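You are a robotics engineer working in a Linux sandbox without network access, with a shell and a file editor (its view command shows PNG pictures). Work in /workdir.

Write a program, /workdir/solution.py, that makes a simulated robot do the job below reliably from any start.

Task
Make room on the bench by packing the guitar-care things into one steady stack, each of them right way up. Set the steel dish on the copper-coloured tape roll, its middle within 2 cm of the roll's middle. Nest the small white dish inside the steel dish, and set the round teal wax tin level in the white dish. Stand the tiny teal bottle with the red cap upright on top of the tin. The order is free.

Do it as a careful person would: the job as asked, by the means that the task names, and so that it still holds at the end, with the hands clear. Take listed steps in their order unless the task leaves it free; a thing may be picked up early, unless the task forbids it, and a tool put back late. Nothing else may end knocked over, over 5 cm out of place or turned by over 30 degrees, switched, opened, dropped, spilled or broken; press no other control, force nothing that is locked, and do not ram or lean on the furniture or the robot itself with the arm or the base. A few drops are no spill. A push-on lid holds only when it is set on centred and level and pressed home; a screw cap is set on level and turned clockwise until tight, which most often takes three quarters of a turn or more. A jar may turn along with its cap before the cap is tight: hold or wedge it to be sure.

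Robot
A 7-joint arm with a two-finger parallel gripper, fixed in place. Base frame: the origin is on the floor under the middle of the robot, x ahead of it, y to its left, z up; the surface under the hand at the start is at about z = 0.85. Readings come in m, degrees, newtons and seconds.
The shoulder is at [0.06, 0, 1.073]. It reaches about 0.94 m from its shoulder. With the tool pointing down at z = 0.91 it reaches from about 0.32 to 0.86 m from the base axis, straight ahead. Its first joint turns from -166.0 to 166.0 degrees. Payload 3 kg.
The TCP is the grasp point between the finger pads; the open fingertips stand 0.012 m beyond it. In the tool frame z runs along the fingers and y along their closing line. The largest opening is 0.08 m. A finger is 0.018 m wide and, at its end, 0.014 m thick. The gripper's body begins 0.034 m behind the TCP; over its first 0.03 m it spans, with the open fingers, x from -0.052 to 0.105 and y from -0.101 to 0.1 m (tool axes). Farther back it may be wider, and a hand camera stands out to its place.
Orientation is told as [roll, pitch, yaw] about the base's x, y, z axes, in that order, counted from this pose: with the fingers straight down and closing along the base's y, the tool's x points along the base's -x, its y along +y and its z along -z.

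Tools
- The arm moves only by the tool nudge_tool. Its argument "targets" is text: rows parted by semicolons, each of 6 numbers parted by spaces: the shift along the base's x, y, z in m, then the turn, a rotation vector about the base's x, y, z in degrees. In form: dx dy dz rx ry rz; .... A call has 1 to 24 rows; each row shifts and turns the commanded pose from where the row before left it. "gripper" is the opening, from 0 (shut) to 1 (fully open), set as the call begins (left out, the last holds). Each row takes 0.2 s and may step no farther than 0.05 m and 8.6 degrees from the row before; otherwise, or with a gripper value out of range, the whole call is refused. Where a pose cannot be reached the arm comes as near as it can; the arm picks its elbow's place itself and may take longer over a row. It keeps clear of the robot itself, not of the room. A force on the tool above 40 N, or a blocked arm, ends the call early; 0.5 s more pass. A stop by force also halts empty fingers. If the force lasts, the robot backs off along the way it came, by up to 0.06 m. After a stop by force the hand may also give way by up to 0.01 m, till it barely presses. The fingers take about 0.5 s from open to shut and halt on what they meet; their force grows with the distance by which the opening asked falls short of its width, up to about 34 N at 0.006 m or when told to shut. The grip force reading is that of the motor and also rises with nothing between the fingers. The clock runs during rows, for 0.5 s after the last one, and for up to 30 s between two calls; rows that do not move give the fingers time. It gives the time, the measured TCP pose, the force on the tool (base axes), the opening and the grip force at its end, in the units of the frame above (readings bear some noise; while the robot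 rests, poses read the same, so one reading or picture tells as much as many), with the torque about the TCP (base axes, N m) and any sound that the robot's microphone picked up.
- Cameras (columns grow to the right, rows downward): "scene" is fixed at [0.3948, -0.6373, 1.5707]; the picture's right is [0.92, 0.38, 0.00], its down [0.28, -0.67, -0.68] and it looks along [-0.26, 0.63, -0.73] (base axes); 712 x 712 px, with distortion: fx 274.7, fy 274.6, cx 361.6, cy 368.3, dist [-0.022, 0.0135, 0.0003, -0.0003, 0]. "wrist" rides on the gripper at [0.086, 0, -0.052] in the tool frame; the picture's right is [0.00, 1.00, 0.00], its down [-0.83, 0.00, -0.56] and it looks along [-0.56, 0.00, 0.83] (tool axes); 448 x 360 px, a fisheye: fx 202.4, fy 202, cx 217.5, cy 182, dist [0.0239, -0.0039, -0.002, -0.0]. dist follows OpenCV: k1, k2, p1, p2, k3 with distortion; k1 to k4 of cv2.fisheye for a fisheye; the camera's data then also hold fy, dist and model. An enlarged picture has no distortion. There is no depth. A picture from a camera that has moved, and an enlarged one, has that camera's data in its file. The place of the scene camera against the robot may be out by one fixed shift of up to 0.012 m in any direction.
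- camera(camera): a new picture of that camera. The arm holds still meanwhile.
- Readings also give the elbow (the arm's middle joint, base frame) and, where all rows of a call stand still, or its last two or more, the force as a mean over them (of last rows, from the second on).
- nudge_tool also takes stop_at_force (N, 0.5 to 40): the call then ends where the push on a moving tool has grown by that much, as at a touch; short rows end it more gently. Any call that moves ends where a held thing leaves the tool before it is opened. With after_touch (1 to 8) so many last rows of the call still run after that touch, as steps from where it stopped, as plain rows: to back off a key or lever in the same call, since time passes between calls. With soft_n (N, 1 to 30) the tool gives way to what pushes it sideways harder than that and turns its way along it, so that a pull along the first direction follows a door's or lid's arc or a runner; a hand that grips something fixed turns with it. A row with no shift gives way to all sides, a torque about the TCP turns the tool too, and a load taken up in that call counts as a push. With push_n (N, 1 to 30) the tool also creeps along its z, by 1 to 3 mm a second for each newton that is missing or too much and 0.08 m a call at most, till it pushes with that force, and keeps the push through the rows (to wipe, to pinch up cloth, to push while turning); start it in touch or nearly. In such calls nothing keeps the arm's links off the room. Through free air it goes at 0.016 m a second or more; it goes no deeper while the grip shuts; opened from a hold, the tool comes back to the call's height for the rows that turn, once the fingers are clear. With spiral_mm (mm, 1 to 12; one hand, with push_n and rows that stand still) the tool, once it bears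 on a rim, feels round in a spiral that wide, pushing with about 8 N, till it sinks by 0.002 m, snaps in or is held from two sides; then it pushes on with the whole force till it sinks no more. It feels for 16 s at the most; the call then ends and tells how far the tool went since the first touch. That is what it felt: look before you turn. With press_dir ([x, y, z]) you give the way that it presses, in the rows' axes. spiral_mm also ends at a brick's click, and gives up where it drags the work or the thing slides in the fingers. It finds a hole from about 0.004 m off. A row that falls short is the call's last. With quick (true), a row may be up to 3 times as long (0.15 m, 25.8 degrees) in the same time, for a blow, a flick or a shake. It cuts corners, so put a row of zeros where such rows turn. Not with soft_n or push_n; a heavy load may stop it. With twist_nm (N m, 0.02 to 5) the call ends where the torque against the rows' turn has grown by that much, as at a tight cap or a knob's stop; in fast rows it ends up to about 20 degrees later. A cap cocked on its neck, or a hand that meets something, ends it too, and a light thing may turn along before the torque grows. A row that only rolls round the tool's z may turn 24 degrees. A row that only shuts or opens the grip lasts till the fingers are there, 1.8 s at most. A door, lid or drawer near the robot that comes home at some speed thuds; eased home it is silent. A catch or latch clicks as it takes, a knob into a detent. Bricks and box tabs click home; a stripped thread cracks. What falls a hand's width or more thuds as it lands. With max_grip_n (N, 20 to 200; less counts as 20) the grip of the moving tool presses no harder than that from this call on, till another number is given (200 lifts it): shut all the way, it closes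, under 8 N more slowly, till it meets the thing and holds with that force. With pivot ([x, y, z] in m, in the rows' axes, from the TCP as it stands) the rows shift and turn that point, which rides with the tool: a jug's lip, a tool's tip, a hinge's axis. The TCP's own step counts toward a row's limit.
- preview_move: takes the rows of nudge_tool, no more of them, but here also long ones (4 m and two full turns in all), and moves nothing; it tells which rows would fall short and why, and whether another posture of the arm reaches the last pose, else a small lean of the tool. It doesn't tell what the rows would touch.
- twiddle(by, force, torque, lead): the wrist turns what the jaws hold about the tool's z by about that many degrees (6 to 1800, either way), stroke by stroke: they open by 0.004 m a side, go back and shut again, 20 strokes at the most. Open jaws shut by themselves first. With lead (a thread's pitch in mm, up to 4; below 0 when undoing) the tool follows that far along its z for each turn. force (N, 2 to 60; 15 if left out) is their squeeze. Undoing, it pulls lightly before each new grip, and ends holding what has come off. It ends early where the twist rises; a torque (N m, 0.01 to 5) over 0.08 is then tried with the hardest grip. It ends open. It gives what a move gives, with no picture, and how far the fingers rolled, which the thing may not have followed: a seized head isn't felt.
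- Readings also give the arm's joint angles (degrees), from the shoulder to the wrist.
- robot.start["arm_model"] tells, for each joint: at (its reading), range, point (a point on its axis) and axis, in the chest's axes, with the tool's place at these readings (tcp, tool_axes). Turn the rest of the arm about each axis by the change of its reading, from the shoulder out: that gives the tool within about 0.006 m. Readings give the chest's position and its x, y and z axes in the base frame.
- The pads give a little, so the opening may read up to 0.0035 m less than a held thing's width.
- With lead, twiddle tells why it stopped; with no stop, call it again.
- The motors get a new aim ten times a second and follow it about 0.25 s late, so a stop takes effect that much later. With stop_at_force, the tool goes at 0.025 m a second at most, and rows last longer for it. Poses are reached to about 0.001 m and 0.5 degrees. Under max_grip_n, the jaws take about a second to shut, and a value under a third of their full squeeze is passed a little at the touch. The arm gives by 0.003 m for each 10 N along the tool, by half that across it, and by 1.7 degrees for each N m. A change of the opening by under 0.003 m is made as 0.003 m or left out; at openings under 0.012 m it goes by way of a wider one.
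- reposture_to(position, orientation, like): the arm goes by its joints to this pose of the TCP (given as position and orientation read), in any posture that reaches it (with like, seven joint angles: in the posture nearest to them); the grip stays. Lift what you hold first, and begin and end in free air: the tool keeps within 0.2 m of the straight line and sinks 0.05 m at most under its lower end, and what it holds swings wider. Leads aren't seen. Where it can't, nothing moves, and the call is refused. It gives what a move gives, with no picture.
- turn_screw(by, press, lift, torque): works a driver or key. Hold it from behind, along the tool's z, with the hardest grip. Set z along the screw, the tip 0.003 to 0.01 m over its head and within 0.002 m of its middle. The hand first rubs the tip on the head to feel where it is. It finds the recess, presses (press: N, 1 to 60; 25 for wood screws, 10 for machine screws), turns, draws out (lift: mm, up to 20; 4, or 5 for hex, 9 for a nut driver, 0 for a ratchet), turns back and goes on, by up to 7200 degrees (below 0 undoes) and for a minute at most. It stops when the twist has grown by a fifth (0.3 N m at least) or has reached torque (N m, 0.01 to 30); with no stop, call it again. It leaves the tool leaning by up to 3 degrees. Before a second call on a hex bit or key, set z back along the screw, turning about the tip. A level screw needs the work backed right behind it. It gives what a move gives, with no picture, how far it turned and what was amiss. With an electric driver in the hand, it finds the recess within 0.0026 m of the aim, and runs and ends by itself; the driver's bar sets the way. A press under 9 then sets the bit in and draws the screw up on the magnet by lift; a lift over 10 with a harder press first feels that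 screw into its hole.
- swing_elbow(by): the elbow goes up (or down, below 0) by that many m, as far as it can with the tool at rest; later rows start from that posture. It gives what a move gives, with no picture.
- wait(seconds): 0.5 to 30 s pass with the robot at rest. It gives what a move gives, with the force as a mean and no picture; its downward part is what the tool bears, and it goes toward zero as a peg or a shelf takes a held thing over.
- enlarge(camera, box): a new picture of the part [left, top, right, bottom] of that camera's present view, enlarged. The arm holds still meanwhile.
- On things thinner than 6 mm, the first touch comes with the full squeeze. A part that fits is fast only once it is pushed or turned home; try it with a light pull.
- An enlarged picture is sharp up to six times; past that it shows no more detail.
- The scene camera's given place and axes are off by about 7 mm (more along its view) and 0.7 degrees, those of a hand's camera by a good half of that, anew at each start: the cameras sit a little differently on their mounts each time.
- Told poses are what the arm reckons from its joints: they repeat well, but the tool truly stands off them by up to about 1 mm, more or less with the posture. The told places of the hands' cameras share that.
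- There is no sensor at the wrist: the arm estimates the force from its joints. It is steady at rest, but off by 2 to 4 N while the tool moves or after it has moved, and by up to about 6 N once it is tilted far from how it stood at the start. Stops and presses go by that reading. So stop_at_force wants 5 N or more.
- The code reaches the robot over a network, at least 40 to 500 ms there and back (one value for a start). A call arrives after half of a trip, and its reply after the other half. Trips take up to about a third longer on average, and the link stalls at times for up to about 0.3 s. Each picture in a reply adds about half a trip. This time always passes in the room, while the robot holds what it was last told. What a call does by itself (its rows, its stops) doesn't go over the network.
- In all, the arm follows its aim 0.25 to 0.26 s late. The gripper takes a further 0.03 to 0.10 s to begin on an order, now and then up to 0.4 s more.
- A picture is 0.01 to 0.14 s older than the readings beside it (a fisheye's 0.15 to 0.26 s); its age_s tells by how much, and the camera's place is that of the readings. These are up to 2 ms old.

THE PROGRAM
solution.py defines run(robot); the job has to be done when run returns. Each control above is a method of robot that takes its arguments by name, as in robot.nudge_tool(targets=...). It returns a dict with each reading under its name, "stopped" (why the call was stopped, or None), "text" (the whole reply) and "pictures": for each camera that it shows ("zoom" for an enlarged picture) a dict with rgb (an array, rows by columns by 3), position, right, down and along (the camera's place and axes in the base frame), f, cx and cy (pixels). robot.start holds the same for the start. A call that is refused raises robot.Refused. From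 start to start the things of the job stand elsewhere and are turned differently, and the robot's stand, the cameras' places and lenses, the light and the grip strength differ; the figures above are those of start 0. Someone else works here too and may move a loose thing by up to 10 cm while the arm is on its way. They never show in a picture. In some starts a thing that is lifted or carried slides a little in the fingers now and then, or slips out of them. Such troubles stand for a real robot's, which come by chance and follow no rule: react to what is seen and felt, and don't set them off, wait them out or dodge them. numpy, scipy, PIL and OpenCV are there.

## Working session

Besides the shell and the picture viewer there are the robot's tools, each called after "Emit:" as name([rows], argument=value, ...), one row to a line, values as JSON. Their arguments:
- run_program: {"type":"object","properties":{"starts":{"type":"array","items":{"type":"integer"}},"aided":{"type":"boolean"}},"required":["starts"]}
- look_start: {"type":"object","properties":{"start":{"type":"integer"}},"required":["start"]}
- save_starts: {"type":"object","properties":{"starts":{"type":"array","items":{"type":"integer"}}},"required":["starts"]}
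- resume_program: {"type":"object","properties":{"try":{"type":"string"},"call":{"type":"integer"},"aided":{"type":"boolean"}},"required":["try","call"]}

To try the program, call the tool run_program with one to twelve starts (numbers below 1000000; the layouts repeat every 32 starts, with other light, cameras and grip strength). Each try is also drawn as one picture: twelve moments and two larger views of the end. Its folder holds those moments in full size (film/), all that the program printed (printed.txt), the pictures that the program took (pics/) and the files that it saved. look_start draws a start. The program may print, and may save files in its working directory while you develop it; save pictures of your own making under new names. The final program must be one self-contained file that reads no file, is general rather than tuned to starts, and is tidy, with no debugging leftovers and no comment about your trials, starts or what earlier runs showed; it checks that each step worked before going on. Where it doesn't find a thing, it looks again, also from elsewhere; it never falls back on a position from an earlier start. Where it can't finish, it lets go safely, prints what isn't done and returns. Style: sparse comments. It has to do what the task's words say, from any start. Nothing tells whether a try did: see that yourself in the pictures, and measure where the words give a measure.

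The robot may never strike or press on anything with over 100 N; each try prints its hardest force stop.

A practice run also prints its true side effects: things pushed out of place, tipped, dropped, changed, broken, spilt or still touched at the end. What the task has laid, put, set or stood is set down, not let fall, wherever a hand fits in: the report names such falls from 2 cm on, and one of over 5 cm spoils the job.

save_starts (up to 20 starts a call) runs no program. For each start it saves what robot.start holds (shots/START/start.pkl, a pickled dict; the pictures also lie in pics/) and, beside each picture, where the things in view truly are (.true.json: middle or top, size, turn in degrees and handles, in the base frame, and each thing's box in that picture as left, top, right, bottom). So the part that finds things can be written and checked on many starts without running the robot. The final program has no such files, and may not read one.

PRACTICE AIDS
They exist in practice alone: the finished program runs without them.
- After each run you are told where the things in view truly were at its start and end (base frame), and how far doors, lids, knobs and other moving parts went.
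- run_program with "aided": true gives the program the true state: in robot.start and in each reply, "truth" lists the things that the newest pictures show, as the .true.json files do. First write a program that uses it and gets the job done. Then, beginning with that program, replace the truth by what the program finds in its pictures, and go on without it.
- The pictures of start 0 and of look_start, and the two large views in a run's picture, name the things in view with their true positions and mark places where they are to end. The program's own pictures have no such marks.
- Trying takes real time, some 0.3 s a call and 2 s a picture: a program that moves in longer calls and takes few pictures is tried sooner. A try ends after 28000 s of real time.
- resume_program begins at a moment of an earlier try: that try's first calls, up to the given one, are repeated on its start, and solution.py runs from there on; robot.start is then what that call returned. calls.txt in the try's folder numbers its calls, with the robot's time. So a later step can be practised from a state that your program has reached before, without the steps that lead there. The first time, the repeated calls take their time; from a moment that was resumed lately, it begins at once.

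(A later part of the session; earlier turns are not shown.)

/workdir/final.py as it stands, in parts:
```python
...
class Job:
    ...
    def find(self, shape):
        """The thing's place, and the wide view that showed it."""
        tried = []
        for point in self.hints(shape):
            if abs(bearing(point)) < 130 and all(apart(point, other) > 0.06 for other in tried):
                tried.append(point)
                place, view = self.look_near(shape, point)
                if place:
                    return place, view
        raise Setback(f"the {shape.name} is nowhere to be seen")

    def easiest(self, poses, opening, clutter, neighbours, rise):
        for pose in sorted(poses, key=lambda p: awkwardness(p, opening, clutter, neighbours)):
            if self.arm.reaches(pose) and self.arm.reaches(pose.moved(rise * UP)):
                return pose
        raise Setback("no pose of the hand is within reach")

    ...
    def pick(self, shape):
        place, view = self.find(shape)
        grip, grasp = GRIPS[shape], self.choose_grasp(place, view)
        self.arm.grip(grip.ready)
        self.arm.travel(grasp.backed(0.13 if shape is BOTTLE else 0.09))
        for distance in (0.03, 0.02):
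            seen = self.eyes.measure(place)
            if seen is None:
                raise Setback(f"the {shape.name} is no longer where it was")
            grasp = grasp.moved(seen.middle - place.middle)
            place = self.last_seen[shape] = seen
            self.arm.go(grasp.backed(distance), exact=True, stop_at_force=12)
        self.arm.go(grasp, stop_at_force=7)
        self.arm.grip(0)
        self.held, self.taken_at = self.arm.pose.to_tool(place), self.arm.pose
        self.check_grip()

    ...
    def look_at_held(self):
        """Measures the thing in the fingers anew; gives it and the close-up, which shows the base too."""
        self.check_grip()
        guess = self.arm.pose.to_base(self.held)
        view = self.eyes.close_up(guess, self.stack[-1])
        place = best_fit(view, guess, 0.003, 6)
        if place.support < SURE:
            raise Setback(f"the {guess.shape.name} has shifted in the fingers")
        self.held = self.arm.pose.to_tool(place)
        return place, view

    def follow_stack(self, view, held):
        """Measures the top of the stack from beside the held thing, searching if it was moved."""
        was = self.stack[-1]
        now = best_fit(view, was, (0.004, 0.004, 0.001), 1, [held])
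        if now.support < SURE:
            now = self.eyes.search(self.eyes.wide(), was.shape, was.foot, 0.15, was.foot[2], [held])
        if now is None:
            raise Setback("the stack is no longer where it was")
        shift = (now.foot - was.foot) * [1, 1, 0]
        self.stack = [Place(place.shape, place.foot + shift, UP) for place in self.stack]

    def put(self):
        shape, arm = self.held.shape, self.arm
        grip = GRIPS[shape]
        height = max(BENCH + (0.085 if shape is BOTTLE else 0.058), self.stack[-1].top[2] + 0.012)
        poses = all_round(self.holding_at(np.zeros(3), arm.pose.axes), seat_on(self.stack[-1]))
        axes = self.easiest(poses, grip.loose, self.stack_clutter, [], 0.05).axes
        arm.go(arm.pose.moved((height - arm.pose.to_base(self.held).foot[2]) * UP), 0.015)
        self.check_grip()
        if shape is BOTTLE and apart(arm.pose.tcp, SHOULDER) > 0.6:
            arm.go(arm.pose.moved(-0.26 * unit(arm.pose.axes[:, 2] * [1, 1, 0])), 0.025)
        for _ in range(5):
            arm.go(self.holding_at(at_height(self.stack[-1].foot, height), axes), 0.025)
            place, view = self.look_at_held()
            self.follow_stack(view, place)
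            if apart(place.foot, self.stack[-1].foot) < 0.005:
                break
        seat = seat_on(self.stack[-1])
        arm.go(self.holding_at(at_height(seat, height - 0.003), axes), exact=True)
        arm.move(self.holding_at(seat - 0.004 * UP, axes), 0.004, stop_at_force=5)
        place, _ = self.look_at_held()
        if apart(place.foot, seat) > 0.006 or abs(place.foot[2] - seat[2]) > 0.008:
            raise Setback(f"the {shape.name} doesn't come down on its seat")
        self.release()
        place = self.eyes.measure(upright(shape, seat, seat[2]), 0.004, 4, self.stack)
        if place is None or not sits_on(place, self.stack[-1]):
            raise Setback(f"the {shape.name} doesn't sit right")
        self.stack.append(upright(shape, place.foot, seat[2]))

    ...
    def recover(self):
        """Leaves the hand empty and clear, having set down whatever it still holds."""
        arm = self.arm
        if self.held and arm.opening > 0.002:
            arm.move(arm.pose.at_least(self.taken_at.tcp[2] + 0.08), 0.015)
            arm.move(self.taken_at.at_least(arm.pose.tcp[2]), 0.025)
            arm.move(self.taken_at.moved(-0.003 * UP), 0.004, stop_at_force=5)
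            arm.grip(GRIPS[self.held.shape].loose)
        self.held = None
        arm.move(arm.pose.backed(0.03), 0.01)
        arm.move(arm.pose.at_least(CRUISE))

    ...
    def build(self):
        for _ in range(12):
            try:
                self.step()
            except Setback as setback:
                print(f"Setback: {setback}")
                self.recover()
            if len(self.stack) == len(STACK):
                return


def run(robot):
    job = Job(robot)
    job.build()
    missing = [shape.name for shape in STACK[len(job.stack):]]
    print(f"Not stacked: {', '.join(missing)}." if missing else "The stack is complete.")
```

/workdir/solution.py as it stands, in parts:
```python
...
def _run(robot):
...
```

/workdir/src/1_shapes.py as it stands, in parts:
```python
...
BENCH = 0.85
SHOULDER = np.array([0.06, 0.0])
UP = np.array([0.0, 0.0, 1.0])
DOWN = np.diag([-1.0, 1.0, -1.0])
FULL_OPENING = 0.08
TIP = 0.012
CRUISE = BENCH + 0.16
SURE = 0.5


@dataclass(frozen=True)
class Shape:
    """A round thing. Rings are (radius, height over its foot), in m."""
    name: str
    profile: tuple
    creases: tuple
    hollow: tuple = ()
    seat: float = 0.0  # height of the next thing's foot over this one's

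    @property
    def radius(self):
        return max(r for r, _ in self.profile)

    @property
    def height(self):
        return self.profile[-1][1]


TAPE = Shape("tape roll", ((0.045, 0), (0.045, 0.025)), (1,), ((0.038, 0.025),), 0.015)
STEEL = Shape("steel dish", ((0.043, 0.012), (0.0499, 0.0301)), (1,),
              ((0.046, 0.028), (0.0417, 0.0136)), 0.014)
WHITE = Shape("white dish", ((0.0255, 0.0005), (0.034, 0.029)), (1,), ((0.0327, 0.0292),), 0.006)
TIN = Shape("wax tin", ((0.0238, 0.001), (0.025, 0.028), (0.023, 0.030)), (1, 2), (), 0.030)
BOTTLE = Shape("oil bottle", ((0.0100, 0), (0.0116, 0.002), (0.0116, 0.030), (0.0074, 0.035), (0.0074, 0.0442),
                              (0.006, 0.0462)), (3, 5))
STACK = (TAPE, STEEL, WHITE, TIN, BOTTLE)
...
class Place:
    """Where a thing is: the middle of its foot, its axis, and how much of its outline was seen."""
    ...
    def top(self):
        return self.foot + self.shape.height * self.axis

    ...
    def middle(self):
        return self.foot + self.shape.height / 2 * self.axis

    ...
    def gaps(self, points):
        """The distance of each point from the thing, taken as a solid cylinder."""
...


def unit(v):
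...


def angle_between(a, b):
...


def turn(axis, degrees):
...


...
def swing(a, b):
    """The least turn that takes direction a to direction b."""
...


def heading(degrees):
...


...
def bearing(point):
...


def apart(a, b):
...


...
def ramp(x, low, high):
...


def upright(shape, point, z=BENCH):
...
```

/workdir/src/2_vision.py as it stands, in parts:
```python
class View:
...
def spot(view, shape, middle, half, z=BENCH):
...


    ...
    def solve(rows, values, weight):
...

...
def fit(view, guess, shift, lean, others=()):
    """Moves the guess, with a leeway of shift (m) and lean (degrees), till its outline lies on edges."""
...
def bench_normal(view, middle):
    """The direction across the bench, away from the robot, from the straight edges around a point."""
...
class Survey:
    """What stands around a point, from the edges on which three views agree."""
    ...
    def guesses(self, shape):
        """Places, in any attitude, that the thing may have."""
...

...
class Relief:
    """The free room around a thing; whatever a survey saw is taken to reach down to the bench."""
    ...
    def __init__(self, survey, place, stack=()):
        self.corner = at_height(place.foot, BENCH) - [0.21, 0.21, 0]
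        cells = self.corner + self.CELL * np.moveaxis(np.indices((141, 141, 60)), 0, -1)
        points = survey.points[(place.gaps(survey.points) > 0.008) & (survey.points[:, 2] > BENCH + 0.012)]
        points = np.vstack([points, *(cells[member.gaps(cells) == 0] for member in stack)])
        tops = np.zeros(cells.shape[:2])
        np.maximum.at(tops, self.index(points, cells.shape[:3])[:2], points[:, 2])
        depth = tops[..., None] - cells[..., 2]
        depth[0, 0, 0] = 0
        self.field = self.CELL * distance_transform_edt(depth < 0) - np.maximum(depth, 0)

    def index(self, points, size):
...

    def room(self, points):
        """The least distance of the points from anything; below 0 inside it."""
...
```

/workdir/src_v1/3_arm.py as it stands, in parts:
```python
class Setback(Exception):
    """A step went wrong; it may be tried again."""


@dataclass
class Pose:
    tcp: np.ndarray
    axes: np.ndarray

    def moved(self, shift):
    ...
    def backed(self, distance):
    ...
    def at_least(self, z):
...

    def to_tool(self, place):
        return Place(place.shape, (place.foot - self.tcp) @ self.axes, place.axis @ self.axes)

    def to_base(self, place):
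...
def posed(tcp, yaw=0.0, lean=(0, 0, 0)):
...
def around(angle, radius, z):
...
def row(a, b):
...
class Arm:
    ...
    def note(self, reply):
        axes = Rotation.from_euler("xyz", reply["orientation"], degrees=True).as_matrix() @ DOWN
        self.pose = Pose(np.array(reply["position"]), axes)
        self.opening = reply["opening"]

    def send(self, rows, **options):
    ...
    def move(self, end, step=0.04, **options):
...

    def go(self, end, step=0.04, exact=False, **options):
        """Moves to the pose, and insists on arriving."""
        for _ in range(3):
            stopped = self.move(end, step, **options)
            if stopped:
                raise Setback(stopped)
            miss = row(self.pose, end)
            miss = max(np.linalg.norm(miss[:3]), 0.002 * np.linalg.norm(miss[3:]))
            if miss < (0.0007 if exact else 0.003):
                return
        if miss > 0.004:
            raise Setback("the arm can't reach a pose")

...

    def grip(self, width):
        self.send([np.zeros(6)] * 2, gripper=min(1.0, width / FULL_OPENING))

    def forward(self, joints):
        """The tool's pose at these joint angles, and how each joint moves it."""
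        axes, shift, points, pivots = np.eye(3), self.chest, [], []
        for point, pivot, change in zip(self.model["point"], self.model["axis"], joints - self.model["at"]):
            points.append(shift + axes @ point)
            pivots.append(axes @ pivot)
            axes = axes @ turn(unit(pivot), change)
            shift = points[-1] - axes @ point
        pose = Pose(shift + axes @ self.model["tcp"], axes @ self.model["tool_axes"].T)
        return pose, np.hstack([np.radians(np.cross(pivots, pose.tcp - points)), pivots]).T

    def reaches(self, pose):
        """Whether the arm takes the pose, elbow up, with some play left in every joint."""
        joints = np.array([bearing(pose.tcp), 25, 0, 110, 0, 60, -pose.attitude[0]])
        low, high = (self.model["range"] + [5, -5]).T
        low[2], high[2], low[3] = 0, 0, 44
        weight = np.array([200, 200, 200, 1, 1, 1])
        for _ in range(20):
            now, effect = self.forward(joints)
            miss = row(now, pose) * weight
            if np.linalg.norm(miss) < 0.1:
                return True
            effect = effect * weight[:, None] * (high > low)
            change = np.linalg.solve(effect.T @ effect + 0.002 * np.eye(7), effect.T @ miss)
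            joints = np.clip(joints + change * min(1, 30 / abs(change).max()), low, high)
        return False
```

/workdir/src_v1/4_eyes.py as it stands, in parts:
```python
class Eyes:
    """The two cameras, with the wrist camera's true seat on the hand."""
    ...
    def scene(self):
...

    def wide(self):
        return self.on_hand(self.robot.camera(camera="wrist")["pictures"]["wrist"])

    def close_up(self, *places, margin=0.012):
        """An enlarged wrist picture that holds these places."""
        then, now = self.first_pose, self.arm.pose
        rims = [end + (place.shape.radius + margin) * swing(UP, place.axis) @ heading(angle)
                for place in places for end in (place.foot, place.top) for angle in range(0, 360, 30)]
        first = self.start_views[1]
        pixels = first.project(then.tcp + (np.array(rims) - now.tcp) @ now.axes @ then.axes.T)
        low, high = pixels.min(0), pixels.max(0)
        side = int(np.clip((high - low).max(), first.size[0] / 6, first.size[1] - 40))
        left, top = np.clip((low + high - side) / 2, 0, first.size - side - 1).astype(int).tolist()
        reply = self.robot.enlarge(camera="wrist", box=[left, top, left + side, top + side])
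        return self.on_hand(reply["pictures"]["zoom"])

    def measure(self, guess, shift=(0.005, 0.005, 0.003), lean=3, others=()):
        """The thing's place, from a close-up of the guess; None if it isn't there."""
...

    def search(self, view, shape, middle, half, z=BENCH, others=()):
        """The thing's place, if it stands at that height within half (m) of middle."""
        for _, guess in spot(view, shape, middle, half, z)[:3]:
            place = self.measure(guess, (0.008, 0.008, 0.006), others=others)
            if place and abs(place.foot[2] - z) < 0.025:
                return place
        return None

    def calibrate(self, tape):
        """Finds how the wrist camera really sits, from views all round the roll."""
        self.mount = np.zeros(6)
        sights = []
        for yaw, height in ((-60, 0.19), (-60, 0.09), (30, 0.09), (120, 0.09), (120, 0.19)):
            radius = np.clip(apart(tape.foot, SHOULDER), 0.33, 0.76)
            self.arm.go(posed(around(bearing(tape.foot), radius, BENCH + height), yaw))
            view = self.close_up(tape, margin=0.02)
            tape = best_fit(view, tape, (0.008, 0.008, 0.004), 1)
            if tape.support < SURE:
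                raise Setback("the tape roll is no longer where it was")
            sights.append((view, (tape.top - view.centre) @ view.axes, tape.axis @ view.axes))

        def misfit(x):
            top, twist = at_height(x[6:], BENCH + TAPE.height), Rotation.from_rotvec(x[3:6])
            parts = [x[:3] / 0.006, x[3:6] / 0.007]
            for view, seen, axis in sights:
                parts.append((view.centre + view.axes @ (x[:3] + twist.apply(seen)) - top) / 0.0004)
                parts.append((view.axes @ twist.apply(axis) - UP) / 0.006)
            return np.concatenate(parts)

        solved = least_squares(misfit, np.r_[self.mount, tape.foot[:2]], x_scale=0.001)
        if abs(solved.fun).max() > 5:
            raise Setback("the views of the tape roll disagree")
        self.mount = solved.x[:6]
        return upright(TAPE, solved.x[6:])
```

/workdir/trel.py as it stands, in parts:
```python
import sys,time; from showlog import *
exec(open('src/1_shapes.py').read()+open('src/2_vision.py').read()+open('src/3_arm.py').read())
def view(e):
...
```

```bash
cd /workdir; python3 - <<'E'
s=open('src/2_vision.py').read()
s=s.replace("        depth[0, 0, 0] = 0\n","")
open('src/2_vision.py','w').write(s)

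s=open('src/3_arm.py').read()
s=s.replace('''    """A step went wrong; it may be tried again."""

''','''    """A step went wrong; it may be tried again."""


class Impasse(Setback):
    """A step can't even be begun."""

''')
s=s.replace('''    def to_tool(''','''    def within(self, radius):
        return self.moved(min(0, radius - apart(self.tcp, SHOULDER)) * heading(bearing(self.tcp)))

    def to_tool(''')
s=s.replace('''    @property
    def attitude(self):''','''    @property
    def lean(self):
        return angle_between(self.axes[:, 2], -UP)

    @property
    def attitude(self):''')
s=s.replace('''        self.opening = reply["opening"]
''','''        self.opening, self.joints = reply["opening"], reply["joint angles"]
''')
a=s.index('    def go(self'); b=s.index('    def grip(self')
s=s[:a]+'''    def go(self, end, step=0.04, within=0.003, **options):
        """Moves to the pose, and insists on arriving."""
        for _ in range(3):
            stopped = self.move(end, step, **options)
            if stopped:
                raise Setback(stopped)
            miss = row(self.pose, end)
            miss = max(np.linalg.norm(miss[:3]), 0.001 * np.linalg.norm(miss[3:]))
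            if miss < within:
                return
        if miss > 0.004:
            raise Setback("the arm can't reach a pose")

    def travel(self, end):
        """Takes the empty hand over everything low, and round the front of everything tall, to the pose."""
        poses = [self.pose.at_least(CRUISE), end.at_least(CRUISE), end]
        if abs(bearing(end.tcp) - bearing(self.pose.tcp)) > 25:
            poses[1:1] = poses[0].within(0.6), poses[1].within(0.6)
        for pose in poses:
            if np.linalg.norm(row(self.pose, pose)) > 0.003 and self.pose is not pose:
                self.go(pose)

    def untwist(self):
        """Brings the elbow back over the arm once it has wandered far to one side."""
        if abs(self.joints[2]) > 60:
            pose = posed(around(bearing(self.pose.tcp), 0.42, BENCH + 0.33))
            self.travel(pose)
            orientation = Rotation.from_matrix(pose.axes @ DOWN).as_euler("xyz", degrees=True)
            self.note(self.robot.reposture_to(position=pose.tcp.tolist(), orientation=orientation.tolist(),
                                              like=self.posture(pose).tolist()))

'''+s[b:]
a=s.index('    def forward(self')
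s=s[:a]+'''    def forward(self, joints):
        """The tool's pose at these joint angles, how each joint moves it, and the place of the wrist."""
        axes, shift, points, pivots = np.eye(3), self.chest, [], []
        for point, pivot, change in zip(self.model["point"], self.model["axis"], joints - self.model["at"]):
            points.append(shift + axes @ point)
            pivots.append(axes @ pivot)
            axes = axes @ turn(unit(pivot), change)
            shift = points[-1] - axes @ point
        pose = Pose(shift + axes @ self.model["tcp"], axes @ self.model["tool_axes"].T)
        return pose, np.hstack([np.radians(np.cross(pivots, pose.tcp - points)), pivots]).T, points[5]

    def posture(self, pose):
        """Joint angles for the pose, with the elbow up, the wrist well off the bench and play in every joint."""
        joints = np.array([bearing(pose.tcp), 25, 0, 110, 0, 60, -pose.attitude[0]])
        low, high = (self.model["range"] + [5, -5]).T
        low[1:4], high[2] = (-65, 0, 44), 0
        weight = np.array([200, 200, 200, 1, 1, 1])
        for _ in range(25):
            now, effect, wrist = self.forward(joints)
            miss = row(now, pose) * weight
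            if np.linalg.norm(miss) < 0.1:
                return joints if wrist[2] > BENCH + 0.135 else None
            effect = effect * weight[:, None] * (high > low)
            change = np.linalg.solve(effect.T @ effect + 0.002 * np.eye(7), effect.T @ miss)
            joints = np.clip(joints + change * min(1, 30 / abs(change).max()), low, high)
        return None

    def reaches(self, *poses):
        return all(self.posture(pose) is not None for pose in poses)
'''
s=s.replace(" and self.pose is not pose","")
open('src/3_arm.py','w').write(s)

s=open('src/4_eyes.py').read()
s=s.replace('''    def wide(self):
''','''    def wide(self):
        time.sleep(SETTLE)
''')
s=s.replace('''        reply = self.robot.enlarge(''','''        time.sleep(SETTLE)
        reply = self.robot.enlarge(''')
a=s.index('    def search(self'); b=s.index('    def calibrate(self')
s=s[:a]+'''    def search(self, view, shape, middle, z=BENCH, others=()):
        """The thing's place, if it stands at that height near middle."""
        for _, guess in spot(view, shape, middle, 0.15, z)[:3]:
            place = self.measure(guess, (0.008, 0.008, 0.006), others=others)
            if place and abs(place.foot[2] - z) < 0.02:
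                return place
        return None

    def survey(self, middle):
        start, views = self.arm.pose, []
        way = bearing(start.tcp) + (180 if apart(start.tcp, SHOULDER) > 0.42 else 0)
        for shift in (0, 0.05 * heading(way), 0.05 * heading(way + 90)):
            if views:
                self.arm.go(start.moved(shift))
            views.append(self.close_up(upright(TAPE, middle), margin=0.12))
        return Survey(views, middle)

    def search_fallen(self, survey, shape, stack):
        """The thing's place, however it lies."""
        places = [fit(survey.views[0], guess, 0.003, 8, in_front(stack, guess)) for guess in survey.guesses(shape)]
        for guess in sorted(places, key=lambda place: -place.support)[:2]:
            place = self.measure(guess, 0.003, 5, in_front(stack, guess))
            if place and place.lowest > BENCH - 0.008:
                return place
        return None

'''+s[b:]
s=s.replace("in_front(stack, guess)","stack")
open('src/4_eyes.py','w').write(s)
s=open('src/1_shapes.py').read()
s=s.replace("SURE = 0.5\n","SURE = 0.5\nSETTLE = 0.3\n")
open('src/1_shapes.py','w').write(s)
E
cat > src/5_job.py <<'E'


@dataclass(frozen=True)
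class Grip:
    """A way to hold a thing, in m. A pitch leans the hand about its closing line, camera upward."""
    depth: float  # height of the fingertips over the thing's foot
    pitches: range
    ready: float
    held: tuple
    loose: float
    wall: float = 0.0  # radius of the wall that is pinched, if the fingers don't span the thing

    def styles(self):
        """The hand's poses, given from the foot of the upright thing."""
        if self.wall:
            return [Pose(np.array([0, side * self.wall, self.depth + TIP]), turn((1, 0, 0), -20 * side) @ DOWN)
                    for side in (-1, 1)]
        return [Pose((self.depth + 0.0055 * np.cos(np.radians(pitch)) + 0.009 * abs(np.sin(np.radians(pitch)))) * UP,
                     turn((0, 1, 0), pitch) @ DOWN).backed(TIP - 0.0055) for pitch in self.pitches]


GRIPS = {
    STEEL: [Grip(0.0173, range(1), 0.026, (0.002, 0.009), 0.020, wall=0.0479)],
    WHITE: [Grip(0.020, range(-150, 151, 10), 0.080, (0.052, 0.071), 0.080)],
    TIN: [Grip(0.021, range(-150, 151, 10), 0.070, (0.043, 0.052), 0.056)],
    BOTTLE: [Grip(0.016, range(-120, 121, 5), 0.040, (0.018, 0.025), 0.036)],
}
BY_THE_CAP = Grip(0.034, range(14, 27), 0.024, (0.011, 0.024), 0.030)


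def block(xs, ys, zs):
    steps = [np.linspace(*ends, int(abs(ends[1] - ends[0]) / 0.012) + 2) for ends in (xs, ys, zs)]
    return np.stack(np.meshgrid(*steps), -1).reshape(-1, 3)


HAND = np.vstack([block((-0.02, 0.02), (-0.102, 0.102), (-0.05, -0.034)),
                  block((-0.027, 0.027), (-0.104, 0.104), (-0.11, -0.05)),
                  block((-0.052, -0.03), (-0.015, 0.015), (-0.085, -0.036)),
                  block((0.08, 0.106), (-0.013, 0.013), (-0.075, -0.046)),
                  block((-0.045, 0.045), (-0.04, 0.04), (-0.2, -0.11))])


def hand_at(pose):
    return pose.tcp + HAND @ pose.axes.T


def fingers_at(pose, opening):
    finger = np.vstack([block((-0.009, 0.009), (0, 0.014), (-0.012, TIP)),
                        block((-0.01, 0.01), (0.012, 0.026), (-0.034, -0.014))]) + [0, opening / 2, 0]
    return pose.tcp + np.vstack([finger, finger * [1, -1, 1]]) @ pose.axes.T


def off_bench(pose, opening):
    return hand_at(pose)[:, 2].min() > BENCH + 0.008 and fingers_at(pose, opening)[:, 2].min() > BENCH + 0.002


def hand_room(pose, relief):
    return min(relief.room(hand_at(pose.backed(distance))) for distance in (0, 0.03, 0.06))


def awkwardness(pose, opening, relief):
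    cramped = max(0, 1 - hand_room(pose, relief) / 0.03) ** 2
    cramped += max(0, 0.5 - relief.room(fingers_at(pose, opening)) / 0.015) ** 2
    outward = max(0, -pose.axes[:, 2] @ heading(bearing(pose.tcp)))
    return 3 * cramped + pose.lean / 80 + 0.3 * outward + abs(pose.attitude[0] - 20) / 1500


def all_round(style, place):
    """The pose, given from the foot of the upright thing, at every yaw about the thing's axis."""
    frame = swing(UP, place.axis) @ turn(UP, np.degrees(np.arctan2(place.axis[1], place.axis[0])))
    turns = [frame @ turn(UP, yaw) for yaw in range(0, 360, 10)]
    return [Pose(place.foot + axes @ style.tcp, axes @ style.axes) for axes in turns]


def lookout(shape, point, visited):
    """A high pose that shows the point. Unless the hand has been there, it stays over the bench's clear front."""
    distance = apart(point, SHOULDER)
    if shape is not BOTTLE or distance < 0.56:
        return posed(around(bearing(point), np.clip(distance - 0.045, 0.33, 0.5), BENCH + 0.3))
    if visited:
        return posed(around(bearing(point), np.clip(distance - 0.1, 0.5, 0.74), BENCH + 0.23), 180, (0, 20, 0))
    return posed(around(bearing(point), np.clip(distance - 0.12, 0.48, 0.52), BENCH + 0.32), 180, (0, 30, 0))


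def seated(shape, base):
    return upright(shape, base.foot, base.foot[2] + base.shape.seat)


def matches(place, wanted, play=0.009):
    return apart(place.foot, wanted.foot) < play and abs(place.foot[2] - wanted.foot[2]) < 0.005 and place.tilt < 4.5


class Job:
    def __init__(self, robot):
        self.arm = Arm(robot)
        self.eyes = Eyes(robot, self.arm)
        self.stack = []
        self.around_stack = None
        self.last_seen = {}
        self.handled = set()
        self.vacant = []
        self.grip = None
        self.held = None

    @property
    def seat(self):
        """Where the next thing belongs."""
        return seated(STACK[len(self.stack)], self.stack[-1])

    def look_from(self, pose):
        self.arm.untwist()
        self.arm.travel(pose)
        return self.eyes.wide()

    def hints(self, shape):
        """Points worth a closer look, and whether the hand has been there."""
        def suggested(*views):
            spots = [s for view in views for s in spot(view, shape, SHOULDER, 0.93)]
            return [(place.foot, False) for _, place in sorted(spots, key=lambda s: -s[0])[:3]]

        if shape in self.last_seen:
            yield self.last_seen[shape], shape in self.handled
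        yield from suggested(*([self.eyes.scene()] if shape in self.handled else self.eyes.start_views))
        for angle in (70, 25, -25, -70):
            view = self.look_from(lookout(shape, around(angle, 0.6, BENCH), False))
            yield from suggested(view, self.eyes.scene())

    def look_near(self, shape, point, visited):
        view = self.look_from(lookout(shape, point, visited))
        place = self.eyes.search(view, shape, point)
        if shape is TAPE or not (place or shape in self.last_seen):
            return place, None
        survey = self.eyes.survey(place.foot if place else point)
        if shape in self.handled or not place:
            places = [place, self.eyes.search_fallen(survey, shape, self.stack)]
            if apart(point, self.seat.foot) < 0.15:
                places.append(self.eyes.measure(self.seat, others=self.stack))
            place = max(filter(None, places), key=lambda found: found.support, default=None)
        return place, survey

    def find(self, shape):
        """The thing's place, and a survey of what is around it."""
        tried = []
        for point, visited in self.hints(shape):
            if abs(bearing(point)) < 130 and all(apart(point, other) > 0.06 for other in tried):
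                tried += [] if visited else [point]
                place, survey = self.look_near(shape, point, visited)
                if place:
                    self.last_seen[shape] = place.foot
                    return place, survey
        raise Impasse(f"the {shape.name} is nowhere to be seen")

    def easiest(self, options, rise):
        """The first of the options (cost, pose, ...), by cost, that the arm reaches with room to rise."""
        for option in sorted(options, key=lambda option: option[0]):
            pose = option[1]
            if self.arm.reaches(pose, pose.moved(rise * UP)):
                return option[1:]
        raise Impasse("no pose of the hand is within reach")

    def placements(self, style):
        """The poses from which a thing held like that goes onto the stack, in the camera's sight."""
        poses = all_round(style, self.seat)
        hand = hand_at(poses[0])
        if style.axes[2, 0] < -0.36 or not off_bench(poses[0], FULL_OPENING):
            return []
        return poses if min(member.gaps(hand).min() for member in self.stack) > 0.005 else []

    def plan_grasp(self, place, survey):
        """A pose and a grip; if it can be, one with which the thing goes straight onto the stack."""
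        relief = Relief(survey, place, self.stack)
        place = place if place.tilt > 6 else Place(place.shape, place.foot, UP)
        if place.shape is BOTTLE and place.tilt < 6:
            return self.plan_cap_grasp(place, survey, relief)
        options = []
        for grip in GRIPS[place.shape]:
            for style in grip.styles():
                poses = [pose for pose in all_round(style, place) if pose.lean < 45 and off_bench(pose, grip.ready)]
                direct = poses and any(self.arm.reaches(pose, pose.moved(0.05 * UP))
                                       for pose in self.placements(style)[::3])
                cost = style.lean / 200 + (0 if direct else 1.5)
                options += [(cost + awkwardness(pose, grip.ready, relief), pose, grip) for pose in poses]
        pose, grip = self.easiest(options, 0.12)
        if hand_room(pose, relief) < -0.008:
            raise Impasse(f"the hand has no room to take the {place.shape.name}")
        return pose, grip

    def plan_cap_grasp(self, place, survey, relief):
        """The fingers have least in their way if the hand comes in square to the bench, camera outward."""
        square = bench_normal(survey.views[0], place.foot) + 176
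        options = []
        for style in BY_THE_CAP.styles():
            for yaw in range(-150, 181, 30):
                axes = turn(UP, square + yaw)
                pose = Pose(place.foot + axes @ style.tcp, axes @ style.axes)
                options.append((abs(yaw) / 30 + pose.lean / 20 + max(0, -hand_room(pose, relief)) / 0.005, pose))
        return *self.easiest(options, 0.09), BY_THE_CAP

    def approach(self, shape):
        """Brings the open fingers to just over the thing; gives its place and the pose that takes it."""
        place, survey = self.find(shape)
        grasp, self.grip = self.plan_grasp(place, survey)
        if shape is not BOTTLE and shape not in self.handled:
            self.vacant.append((place.foot, Relief(survey, place)))
        self.arm.grip(self.grip.ready)
        self.arm.travel(grasp.backed(0.13 if self.grip is BY_THE_CAP else 0.09))
        for distance in (0.03, 0.02):
            seen = self.eyes.measure(place, others=self.stack)
            if seen is None:
                raise Setback(f"the {shape.name} is no longer where it was")
            grasp = grasp.moved(seen.middle - place.middle)
            place, self.last_seen[shape] = seen, seen.foot
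            if matches(place, self.seat):
                break
            self.arm.go(grasp.backed(distance), within=0.001, stop_at_force=12)
        return place, grasp

    def holds(self):
        low, high = self.grip.held
        return low < self.arm.opening < high

    def take(self, place, grasp):
        arm = self.arm
        self.handled.add(place.shape)
        arm.move(grasp, stop_at_force=7)
        if np.linalg.norm(arm.pose.tcp - grasp.tcp) > 0.004:
            raise Setback(f"the hand meets something on its way to the {place.shape.name}")
        arm.grip(0)
        if not self.holds():
            arm.grip(self.grip.ready)
            raise Setback(f"the {place.shape.name} isn't in the fingers")
        self.held = arm.pose.to_tool(place)

    def lift(self):
        """Raises the thing over the stack and the bench's low things, and draws it to the clear front."""
        arm, place = self.arm, self.arm.pose.to_base(self.held)
        height = max(BENCH + 0.058, self.stack[-1].top[2] + 0.013) + 0.025 * ramp(place.tilt, 20, 60)
        if 0.05 < apart(place.middle, self.seat.foot) < 0.09:
            arm.go(arm.pose.moved(0.012 * unit((place.middle - self.seat.foot) * [1, 1, 0]) + 0.005 * UP))
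        arm.go(arm.pose.moved((height - arm.pose.to_base(self.held).lowest) * UP), 0.02)
        if place.shape is BOTTLE and apart(arm.pose.tcp, SHOULDER) > 0.6:
            outward = unit(arm.pose.axes[:, 2] * [1, 1, 0]) if self.grip is BY_THE_CAP else heading(bearing(place.foot))
            arm.go(arm.pose.moved(-min(0.24, apart(arm.pose.tcp, SHOULDER) - 0.48) * outward), 0.03)
        return height

    def holding(self, place, axes):
        """The pose that has the held thing at that place, turning least from these axes."""
        axes = swing(axes @ self.held.axis, place.axis) @ axes
        return Pose(place.foot - axes @ self.held.foot, axes)

    def look_at_held(self):
        """Measures the thing in the fingers anew; gives it and the close-up, which shows the stack too."""
        guess = self.arm.pose.to_base(self.held)
        view = self.eyes.close_up(guess, self.stack[-1])
        for shift, lean in ((0.003, 6), (0.006, 20)):
            place = best_fit(view, guess, shift, lean)
            if place.support > SURE and self.holds():
                self.held = self.arm.pose.to_tool(place)
                return place, view
        raise Setback(f"the {guess.shape.name} has shifted in the fingers")

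    def shift_stack(self, top):
        shift = (top.foot - self.stack[-1].foot) * [1, 1, 0]
        self.stack = [Place(member.shape, member.foot + shift, UP) for member in self.stack]

    def follow_stack(self, view, held):
        """Measures the top of the stack from beside the held thing, searching if it was moved."""
        was = self.stack[-1]
        now = best_fit(view, was, (0.004, 0.004, 0.001), 1, [held])
        if now.support < SURE:
            now = self.eyes.search(self.eyes.wide(), was.shape, was.foot, was.foot[2], [held])
        if not now or not matches(now, was, 0.15):
            raise Setback("the stack is no longer as it was")
        self.shift_stack(now)

    def put(self, height):
        arm, shape = self.arm, self.held.shape
        poses = self.placements(self.holding(upright(shape, np.zeros(3), 0), DOWN))
        if not poses:
            raise Setback(f"the {shape.name} has to be taken another way")
        options = [(awkwardness(pose, 0, self.around_stack), pose) for pose in poses]
        axes = self.easiest(options, 0.05)[0].axes
        for _ in range(5):
            arm.go(self.holding(upright(shape, self.seat.foot, height), axes), 0.03)
            place, view = self.look_at_held()
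            self.follow_stack(view, place)
            if apart(place.foot, self.seat.foot) < 0.005:
                break
        seat = self.seat
        arm.go(self.holding(upright(shape, seat.foot, self.stack[-1].top[2] + 0.009), axes), 0.02, within=0.001)
        arm.move(self.holding(seat, axes).moved(-0.003 * UP), 0.004, stop_at_force=5)
        place, _ = self.look_at_held()
        if apart(place.foot, seat.foot) > 0.006 or place.foot[2] > seat.foot[2] + 0.008:
            raise Setback(f"the {shape.name} doesn't come down on its seat")
        self.release()
        place = self.eyes.measure(seat, 0.004, 4, self.stack)
        if not place or not matches(place, seat):
            raise Setback(f"the {shape.name} doesn't sit right")
        return place

    def release(self):
        self.arm.grip(self.grip.loose)
        self.last_seen[self.held.shape], self.held = self.arm.pose.to_base(self.held).foot, None
        self.arm.go(self.arm.pose.backed(0.035), 0.01)
        self.arm.go(self.arm.pose.moved(0.035 * UP))

    def park(self):
        """Sets the held thing down where another once stood: upright if the hand allows it, else on its side."""
        arm, shape = self.arm, self.held.shape
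        axis = DOWN @ self.held.axis
        axis = UP if angle_between(axis, UP) < 35 else unit(axis * [1, 1, 0])
        place = Place(shape, -shape.height / 2 * axis, axis)
        style = self.holding(place, DOWN).moved(-place.lowest * UP)
        options = [(awkwardness(pose, self.grip.loose, relief) + abs(apart(foot, SHOULDER) - 0.5), pose)
                   for foot, relief in self.vacant for pose in all_round(style, upright(shape, foot))]
        pose, = self.easiest(options, 0.12)
        arm.go(arm.pose.at_least(pose.tcp[2] + 0.08), 0.02)
        arm.go(pose.at_least(arm.pose.tcp[2]), 0.03)
        arm.go(pose.moved(0.015 * UP), 0.02)
        arm.move(pose.moved(-0.004 * UP), 0.004, stop_at_force=5)
        self.release()

    def take_stock(self):
        """Keeps of the stack what still stands."""
        view = self.look_from(lookout(TAPE, self.stack[-1].foot, True))
        while self.stack:
            was = self.stack[-1]
            now = self.eyes.measure(was, others=self.stack[:-1])
            now = now or self.eyes.search(view, was.shape, was.foot, was.foot[2], self.stack[:-1])
            if now and matches(now, was, 0.15):
                return self.shift_stack(now)
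            self.last_seen[self.stack.pop().shape] = was.foot

    def recover(self):
        """Leaves the hand empty and clear, having set down whatever it still holds."""
        arm, parked = self.arm, False
        for _ in range(3):
            if self.held:
                arm.grip(0)
            if self.held and arm.opening > 0.0015:
                try:
                    self.park()
                    parked = True
                except Setback as setback:
                    print(f"While setting a thing aside: {setback}")
        if self.held:
            self.last_seen[self.held.shape], self.held = arm.pose.tcp, None
        arm.move(arm.pose.backed(0.03), 0.01)
        arm.move(arm.pose.at_least(CRUISE))
        return parked

    def lay_foundation(self):
        tape, _ = self.find(TAPE)
        self.stack = [self.eyes.calibrate(tape)]
        self.arm.travel(lookout(TAPE, tape.foot, True))
        self.around_stack = Relief(self.eyes.survey(self.stack[0].foot), self.stack[0])

    def add_next(self):
        place, grasp = self.approach(self.seat.shape)
        if not matches(place, self.seat):
            self.take(place, grasp)
            place = self.put(self.lift())
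        self.stack.append(upright(place.shape, place.foot, self.seat.foot[2]))

    def build(self):
        """Tells whether the whole stack was seen to stand in the end."""
        doubt, impasses = False, 0
        for _ in range(24):
            try:
                if doubt or len(self.stack) == len(STACK):
                    self.take_stock()
                if len(self.stack) == len(STACK):
                    return True
                doubt = False
                self.add_next() if self.stack else self.lay_foundation()
            except Setback as setback:
                print(f"Setback: {setback}")
                doubt = self.recover() or doubt
                impasses += isinstance(setback, Impasse)
                if impasses == 2:
                    break
        return False


def run(robot):
    job = Job(robot)
    if job.build():
        print("The stack is complete.")
    else:
        missing = ", ".join(shape.name for shape in STACK[len(job.stack):])
        print(f"Not stacked: {missing}." if missing else "The stack could not be checked.")
E
cat > harness.py <<'E'


# ---- dev harness ----
import pickle as _pk, traceback as _tb, io as _io, contextlib as _cl, zlib as _z
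_LOG=[]; _run=run; _bf=best_fit; _T={}; _BRIEF=[]
_NM=dict(zip(STACK,['roll of copper tape','steel parts dish','small oil dish','wax tin','small oil bottle']))
def _f(v,k=1000,n=1): return np.round(np.asarray(v)*k,n).tolist()
def best_fit(view,guess,shift,lean,others=()):
    p=_bf(view,guess,shift,lean,others); t=_T.get(_NM.get(guess.shape))
    print('    fit',guess.shape.name,'pic',len(_LOG)-1,'sup %.2f'%p.support,'foot',_f(p.foot,1,4),'tilt %.1f'%p.tilt,'d',_f(p.foot-guess.foot),*(['ERR',_f(p.middle-t['centre']),t['tilt']] if t else []))
    _LOG[-1].setdefault('fits',[]).append((guess.shape.name,guess.foot,guess.axis,p.foot,p.axis,p.support,shift,lean,[(o.shape.name,o.foot,o.axis) for o in others]))
    return p
class _R:
    def __init__(s,r): s.r=r; s.start=r.start; s.Refused=r.Refused; s.last=r.start; s.n=0
    def __getattr__(s,k):
        def call(**a):
            o=getattr(s.r,k)(**a); s.n+=1
            for t in o.get('truth') or []: _T[t['name']]=t
            if 'position' in o:
                s.last=o
                print('  #%d'%s.n,o['clock'],k[:6] if k!='nudge_tool' else '',{x[:5]:v for x,v in a.items() if x in ('gripper','stop_at_force')} or '',o['position'],o['orientation'],'op',o['opening'],'F',o['contact_force'],'q',[int(x) for x in o['joint angles']],'el %.2f'%o['elbow'][2],(o['stopped'] or '')[:60],'SHORT' if 'out of reach' in o['text'] else '',o.get('heard') or '')
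            for c,p in (o.get('pictures') or {}).items():
                q=dict(p); q['rgb']=cv2.imencode('.jpg',p['rgb'][:,:,::-1],[1,97,cv2.IMWRITE_JPEG_SAMPLING_FACTOR,cv2.IMWRITE_JPEG_SAMPLING_FACTOR_444])[1]
                _LOG.append(dict(cam=c,n=s.n,pic=q,pos=s.last['position'],ori=s.last['orientation'],op=s.last['opening'],mount=_J[0].eyes.mount.copy(),truth=dict(_T),stack=[(m.shape.name,m.foot) for m in _J[0].stack]))
            return o
        return call
_J=[]
def _trace(cls,name):
    f=getattr(cls,name)
    def g(self,*a,**k):
        if cls is Job and not _J: _J.append(self)
        print(name,*[x.name if isinstance(x,Shape) else (_f(x,1,3) if isinstance(x,np.ndarray) else '') for x in a]); r=f(self,*a,**k)
        if name=='calibrate': print('  mount',_f(self.mount[:3]),_f(np.degrees(self.mount[3:]),1,2),'tape',_f(r.foot,1,4))
        if name=='survey':
            for e in _LOG[-3:]: e['survey']=a[0]
        if name=='find':
            t=_T.get(_NM[a[0]])
            if r[0].tilt>6 or r[0].foot[2]>0.865: _BRIEF.append('found %s tilt %.0f z %.3f (true %s)'%(a[0].name,r[0].tilt,r[0].middle[2],t and (t['tilt'],t['centre'][2])))
        if name=='easiest': print('  pose',_f(r[0].tcp,1,4),_f(r[0].attitude,1,1),'cost %.2f'%min(o[0] for o in a[0] if o[1] is r[0]))
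        return r
    setattr(cls,name,g)
for _n in ('build','lay_foundation','add_next','find','look_near','plan_grasp','easiest','take','lift','put','release','recover','park','take_stock'):
    _trace(Job,_n)
for _n in ('calibrate','survey','search_fallen'): _trace(Eyes,_n)
_PLAN=[]
_send=Arm.send
def _forced(self,rows,**o):
    job=_J[0]
    if job.held and not o and _PLAN and _PLAN[0][0]==job.held.shape.name:
        _,kind,d=_PLAN[0]; p=self.pose.to_base(job.held).middle; last=p
        for i,r in enumerate(rows):
            for share in np.linspace(0.1,1,10):
                q=p+r[:3]*share
                if (apart(q,job.seat.foot)<d if kind=='near' else apart(q,job.last_seen[job.held.shape])>d):
                    s=_send(self,[*rows[:i],r*share])
                    if s: return s
                    _send(self,[r*0.3,np.zeros(6)],gripper=min(1,self.opening/0.08+0.25)); print('FORCED'); _BRIEF.append('forced %s'%(_PLAN.pop(0),))
                    self.note(self.robot.nudge_tool(targets='0 0 0.012 0 0 0'))
                    return 'forced slip'
            p=p+r[:3]
    return _send(self,rows,**o)
Arm.send=_forced
def _plan(rng): return []
def run(robot):
    rng=np.random.default_rng(_z.crc32(robot.start['pictures']['scene']['rgb'].tobytes())); _PLAN[:]=_plan(rng)
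    b=_io.StringIO(); t0=time.process_time()
    with _cl.redirect_stdout(b):
        try: _run(_R(robot))
        except Exception: print(_tb.format_exc()); _BRIEF.append(_tb.format_exc()[-400:])
    open('trace.txt','w').write(b.getvalue()); _pk.dump(_LOG,open('log.pkl','wb'))
    print('; '.join([l[:60] for l in b.getvalue().split('\n') if l.startswith(('Setback','While','The stack','Not st'))]+_BRIEF))
    print('cpu %.0f'%(time.process_time()-t0),[(_f(_T[n]['centre'],1,3),_T[n]['tilt']) for n in _NM.values() if n in _T])
E
cat > build.sh <<'E'
#!/bin/bash
cd /workdir; cat src/*.py > final.py
if [ "$1" = dev ]; then cat final.py harness.py > solution.py; [ -n "$2" ] && echo "def _plan(rng): return $2" >> solution.py; else cp final.py solution.py; fi
python3 -c "import solution" && wc -l final.py
E
./build.sh dev "[('oil bottle','near',rng.uniform(0.08,0.25))]"; python3 -m pyflakes final.py 2>/dev/null; awk 'length>120' final.py
```

```text
1185 final.py
```

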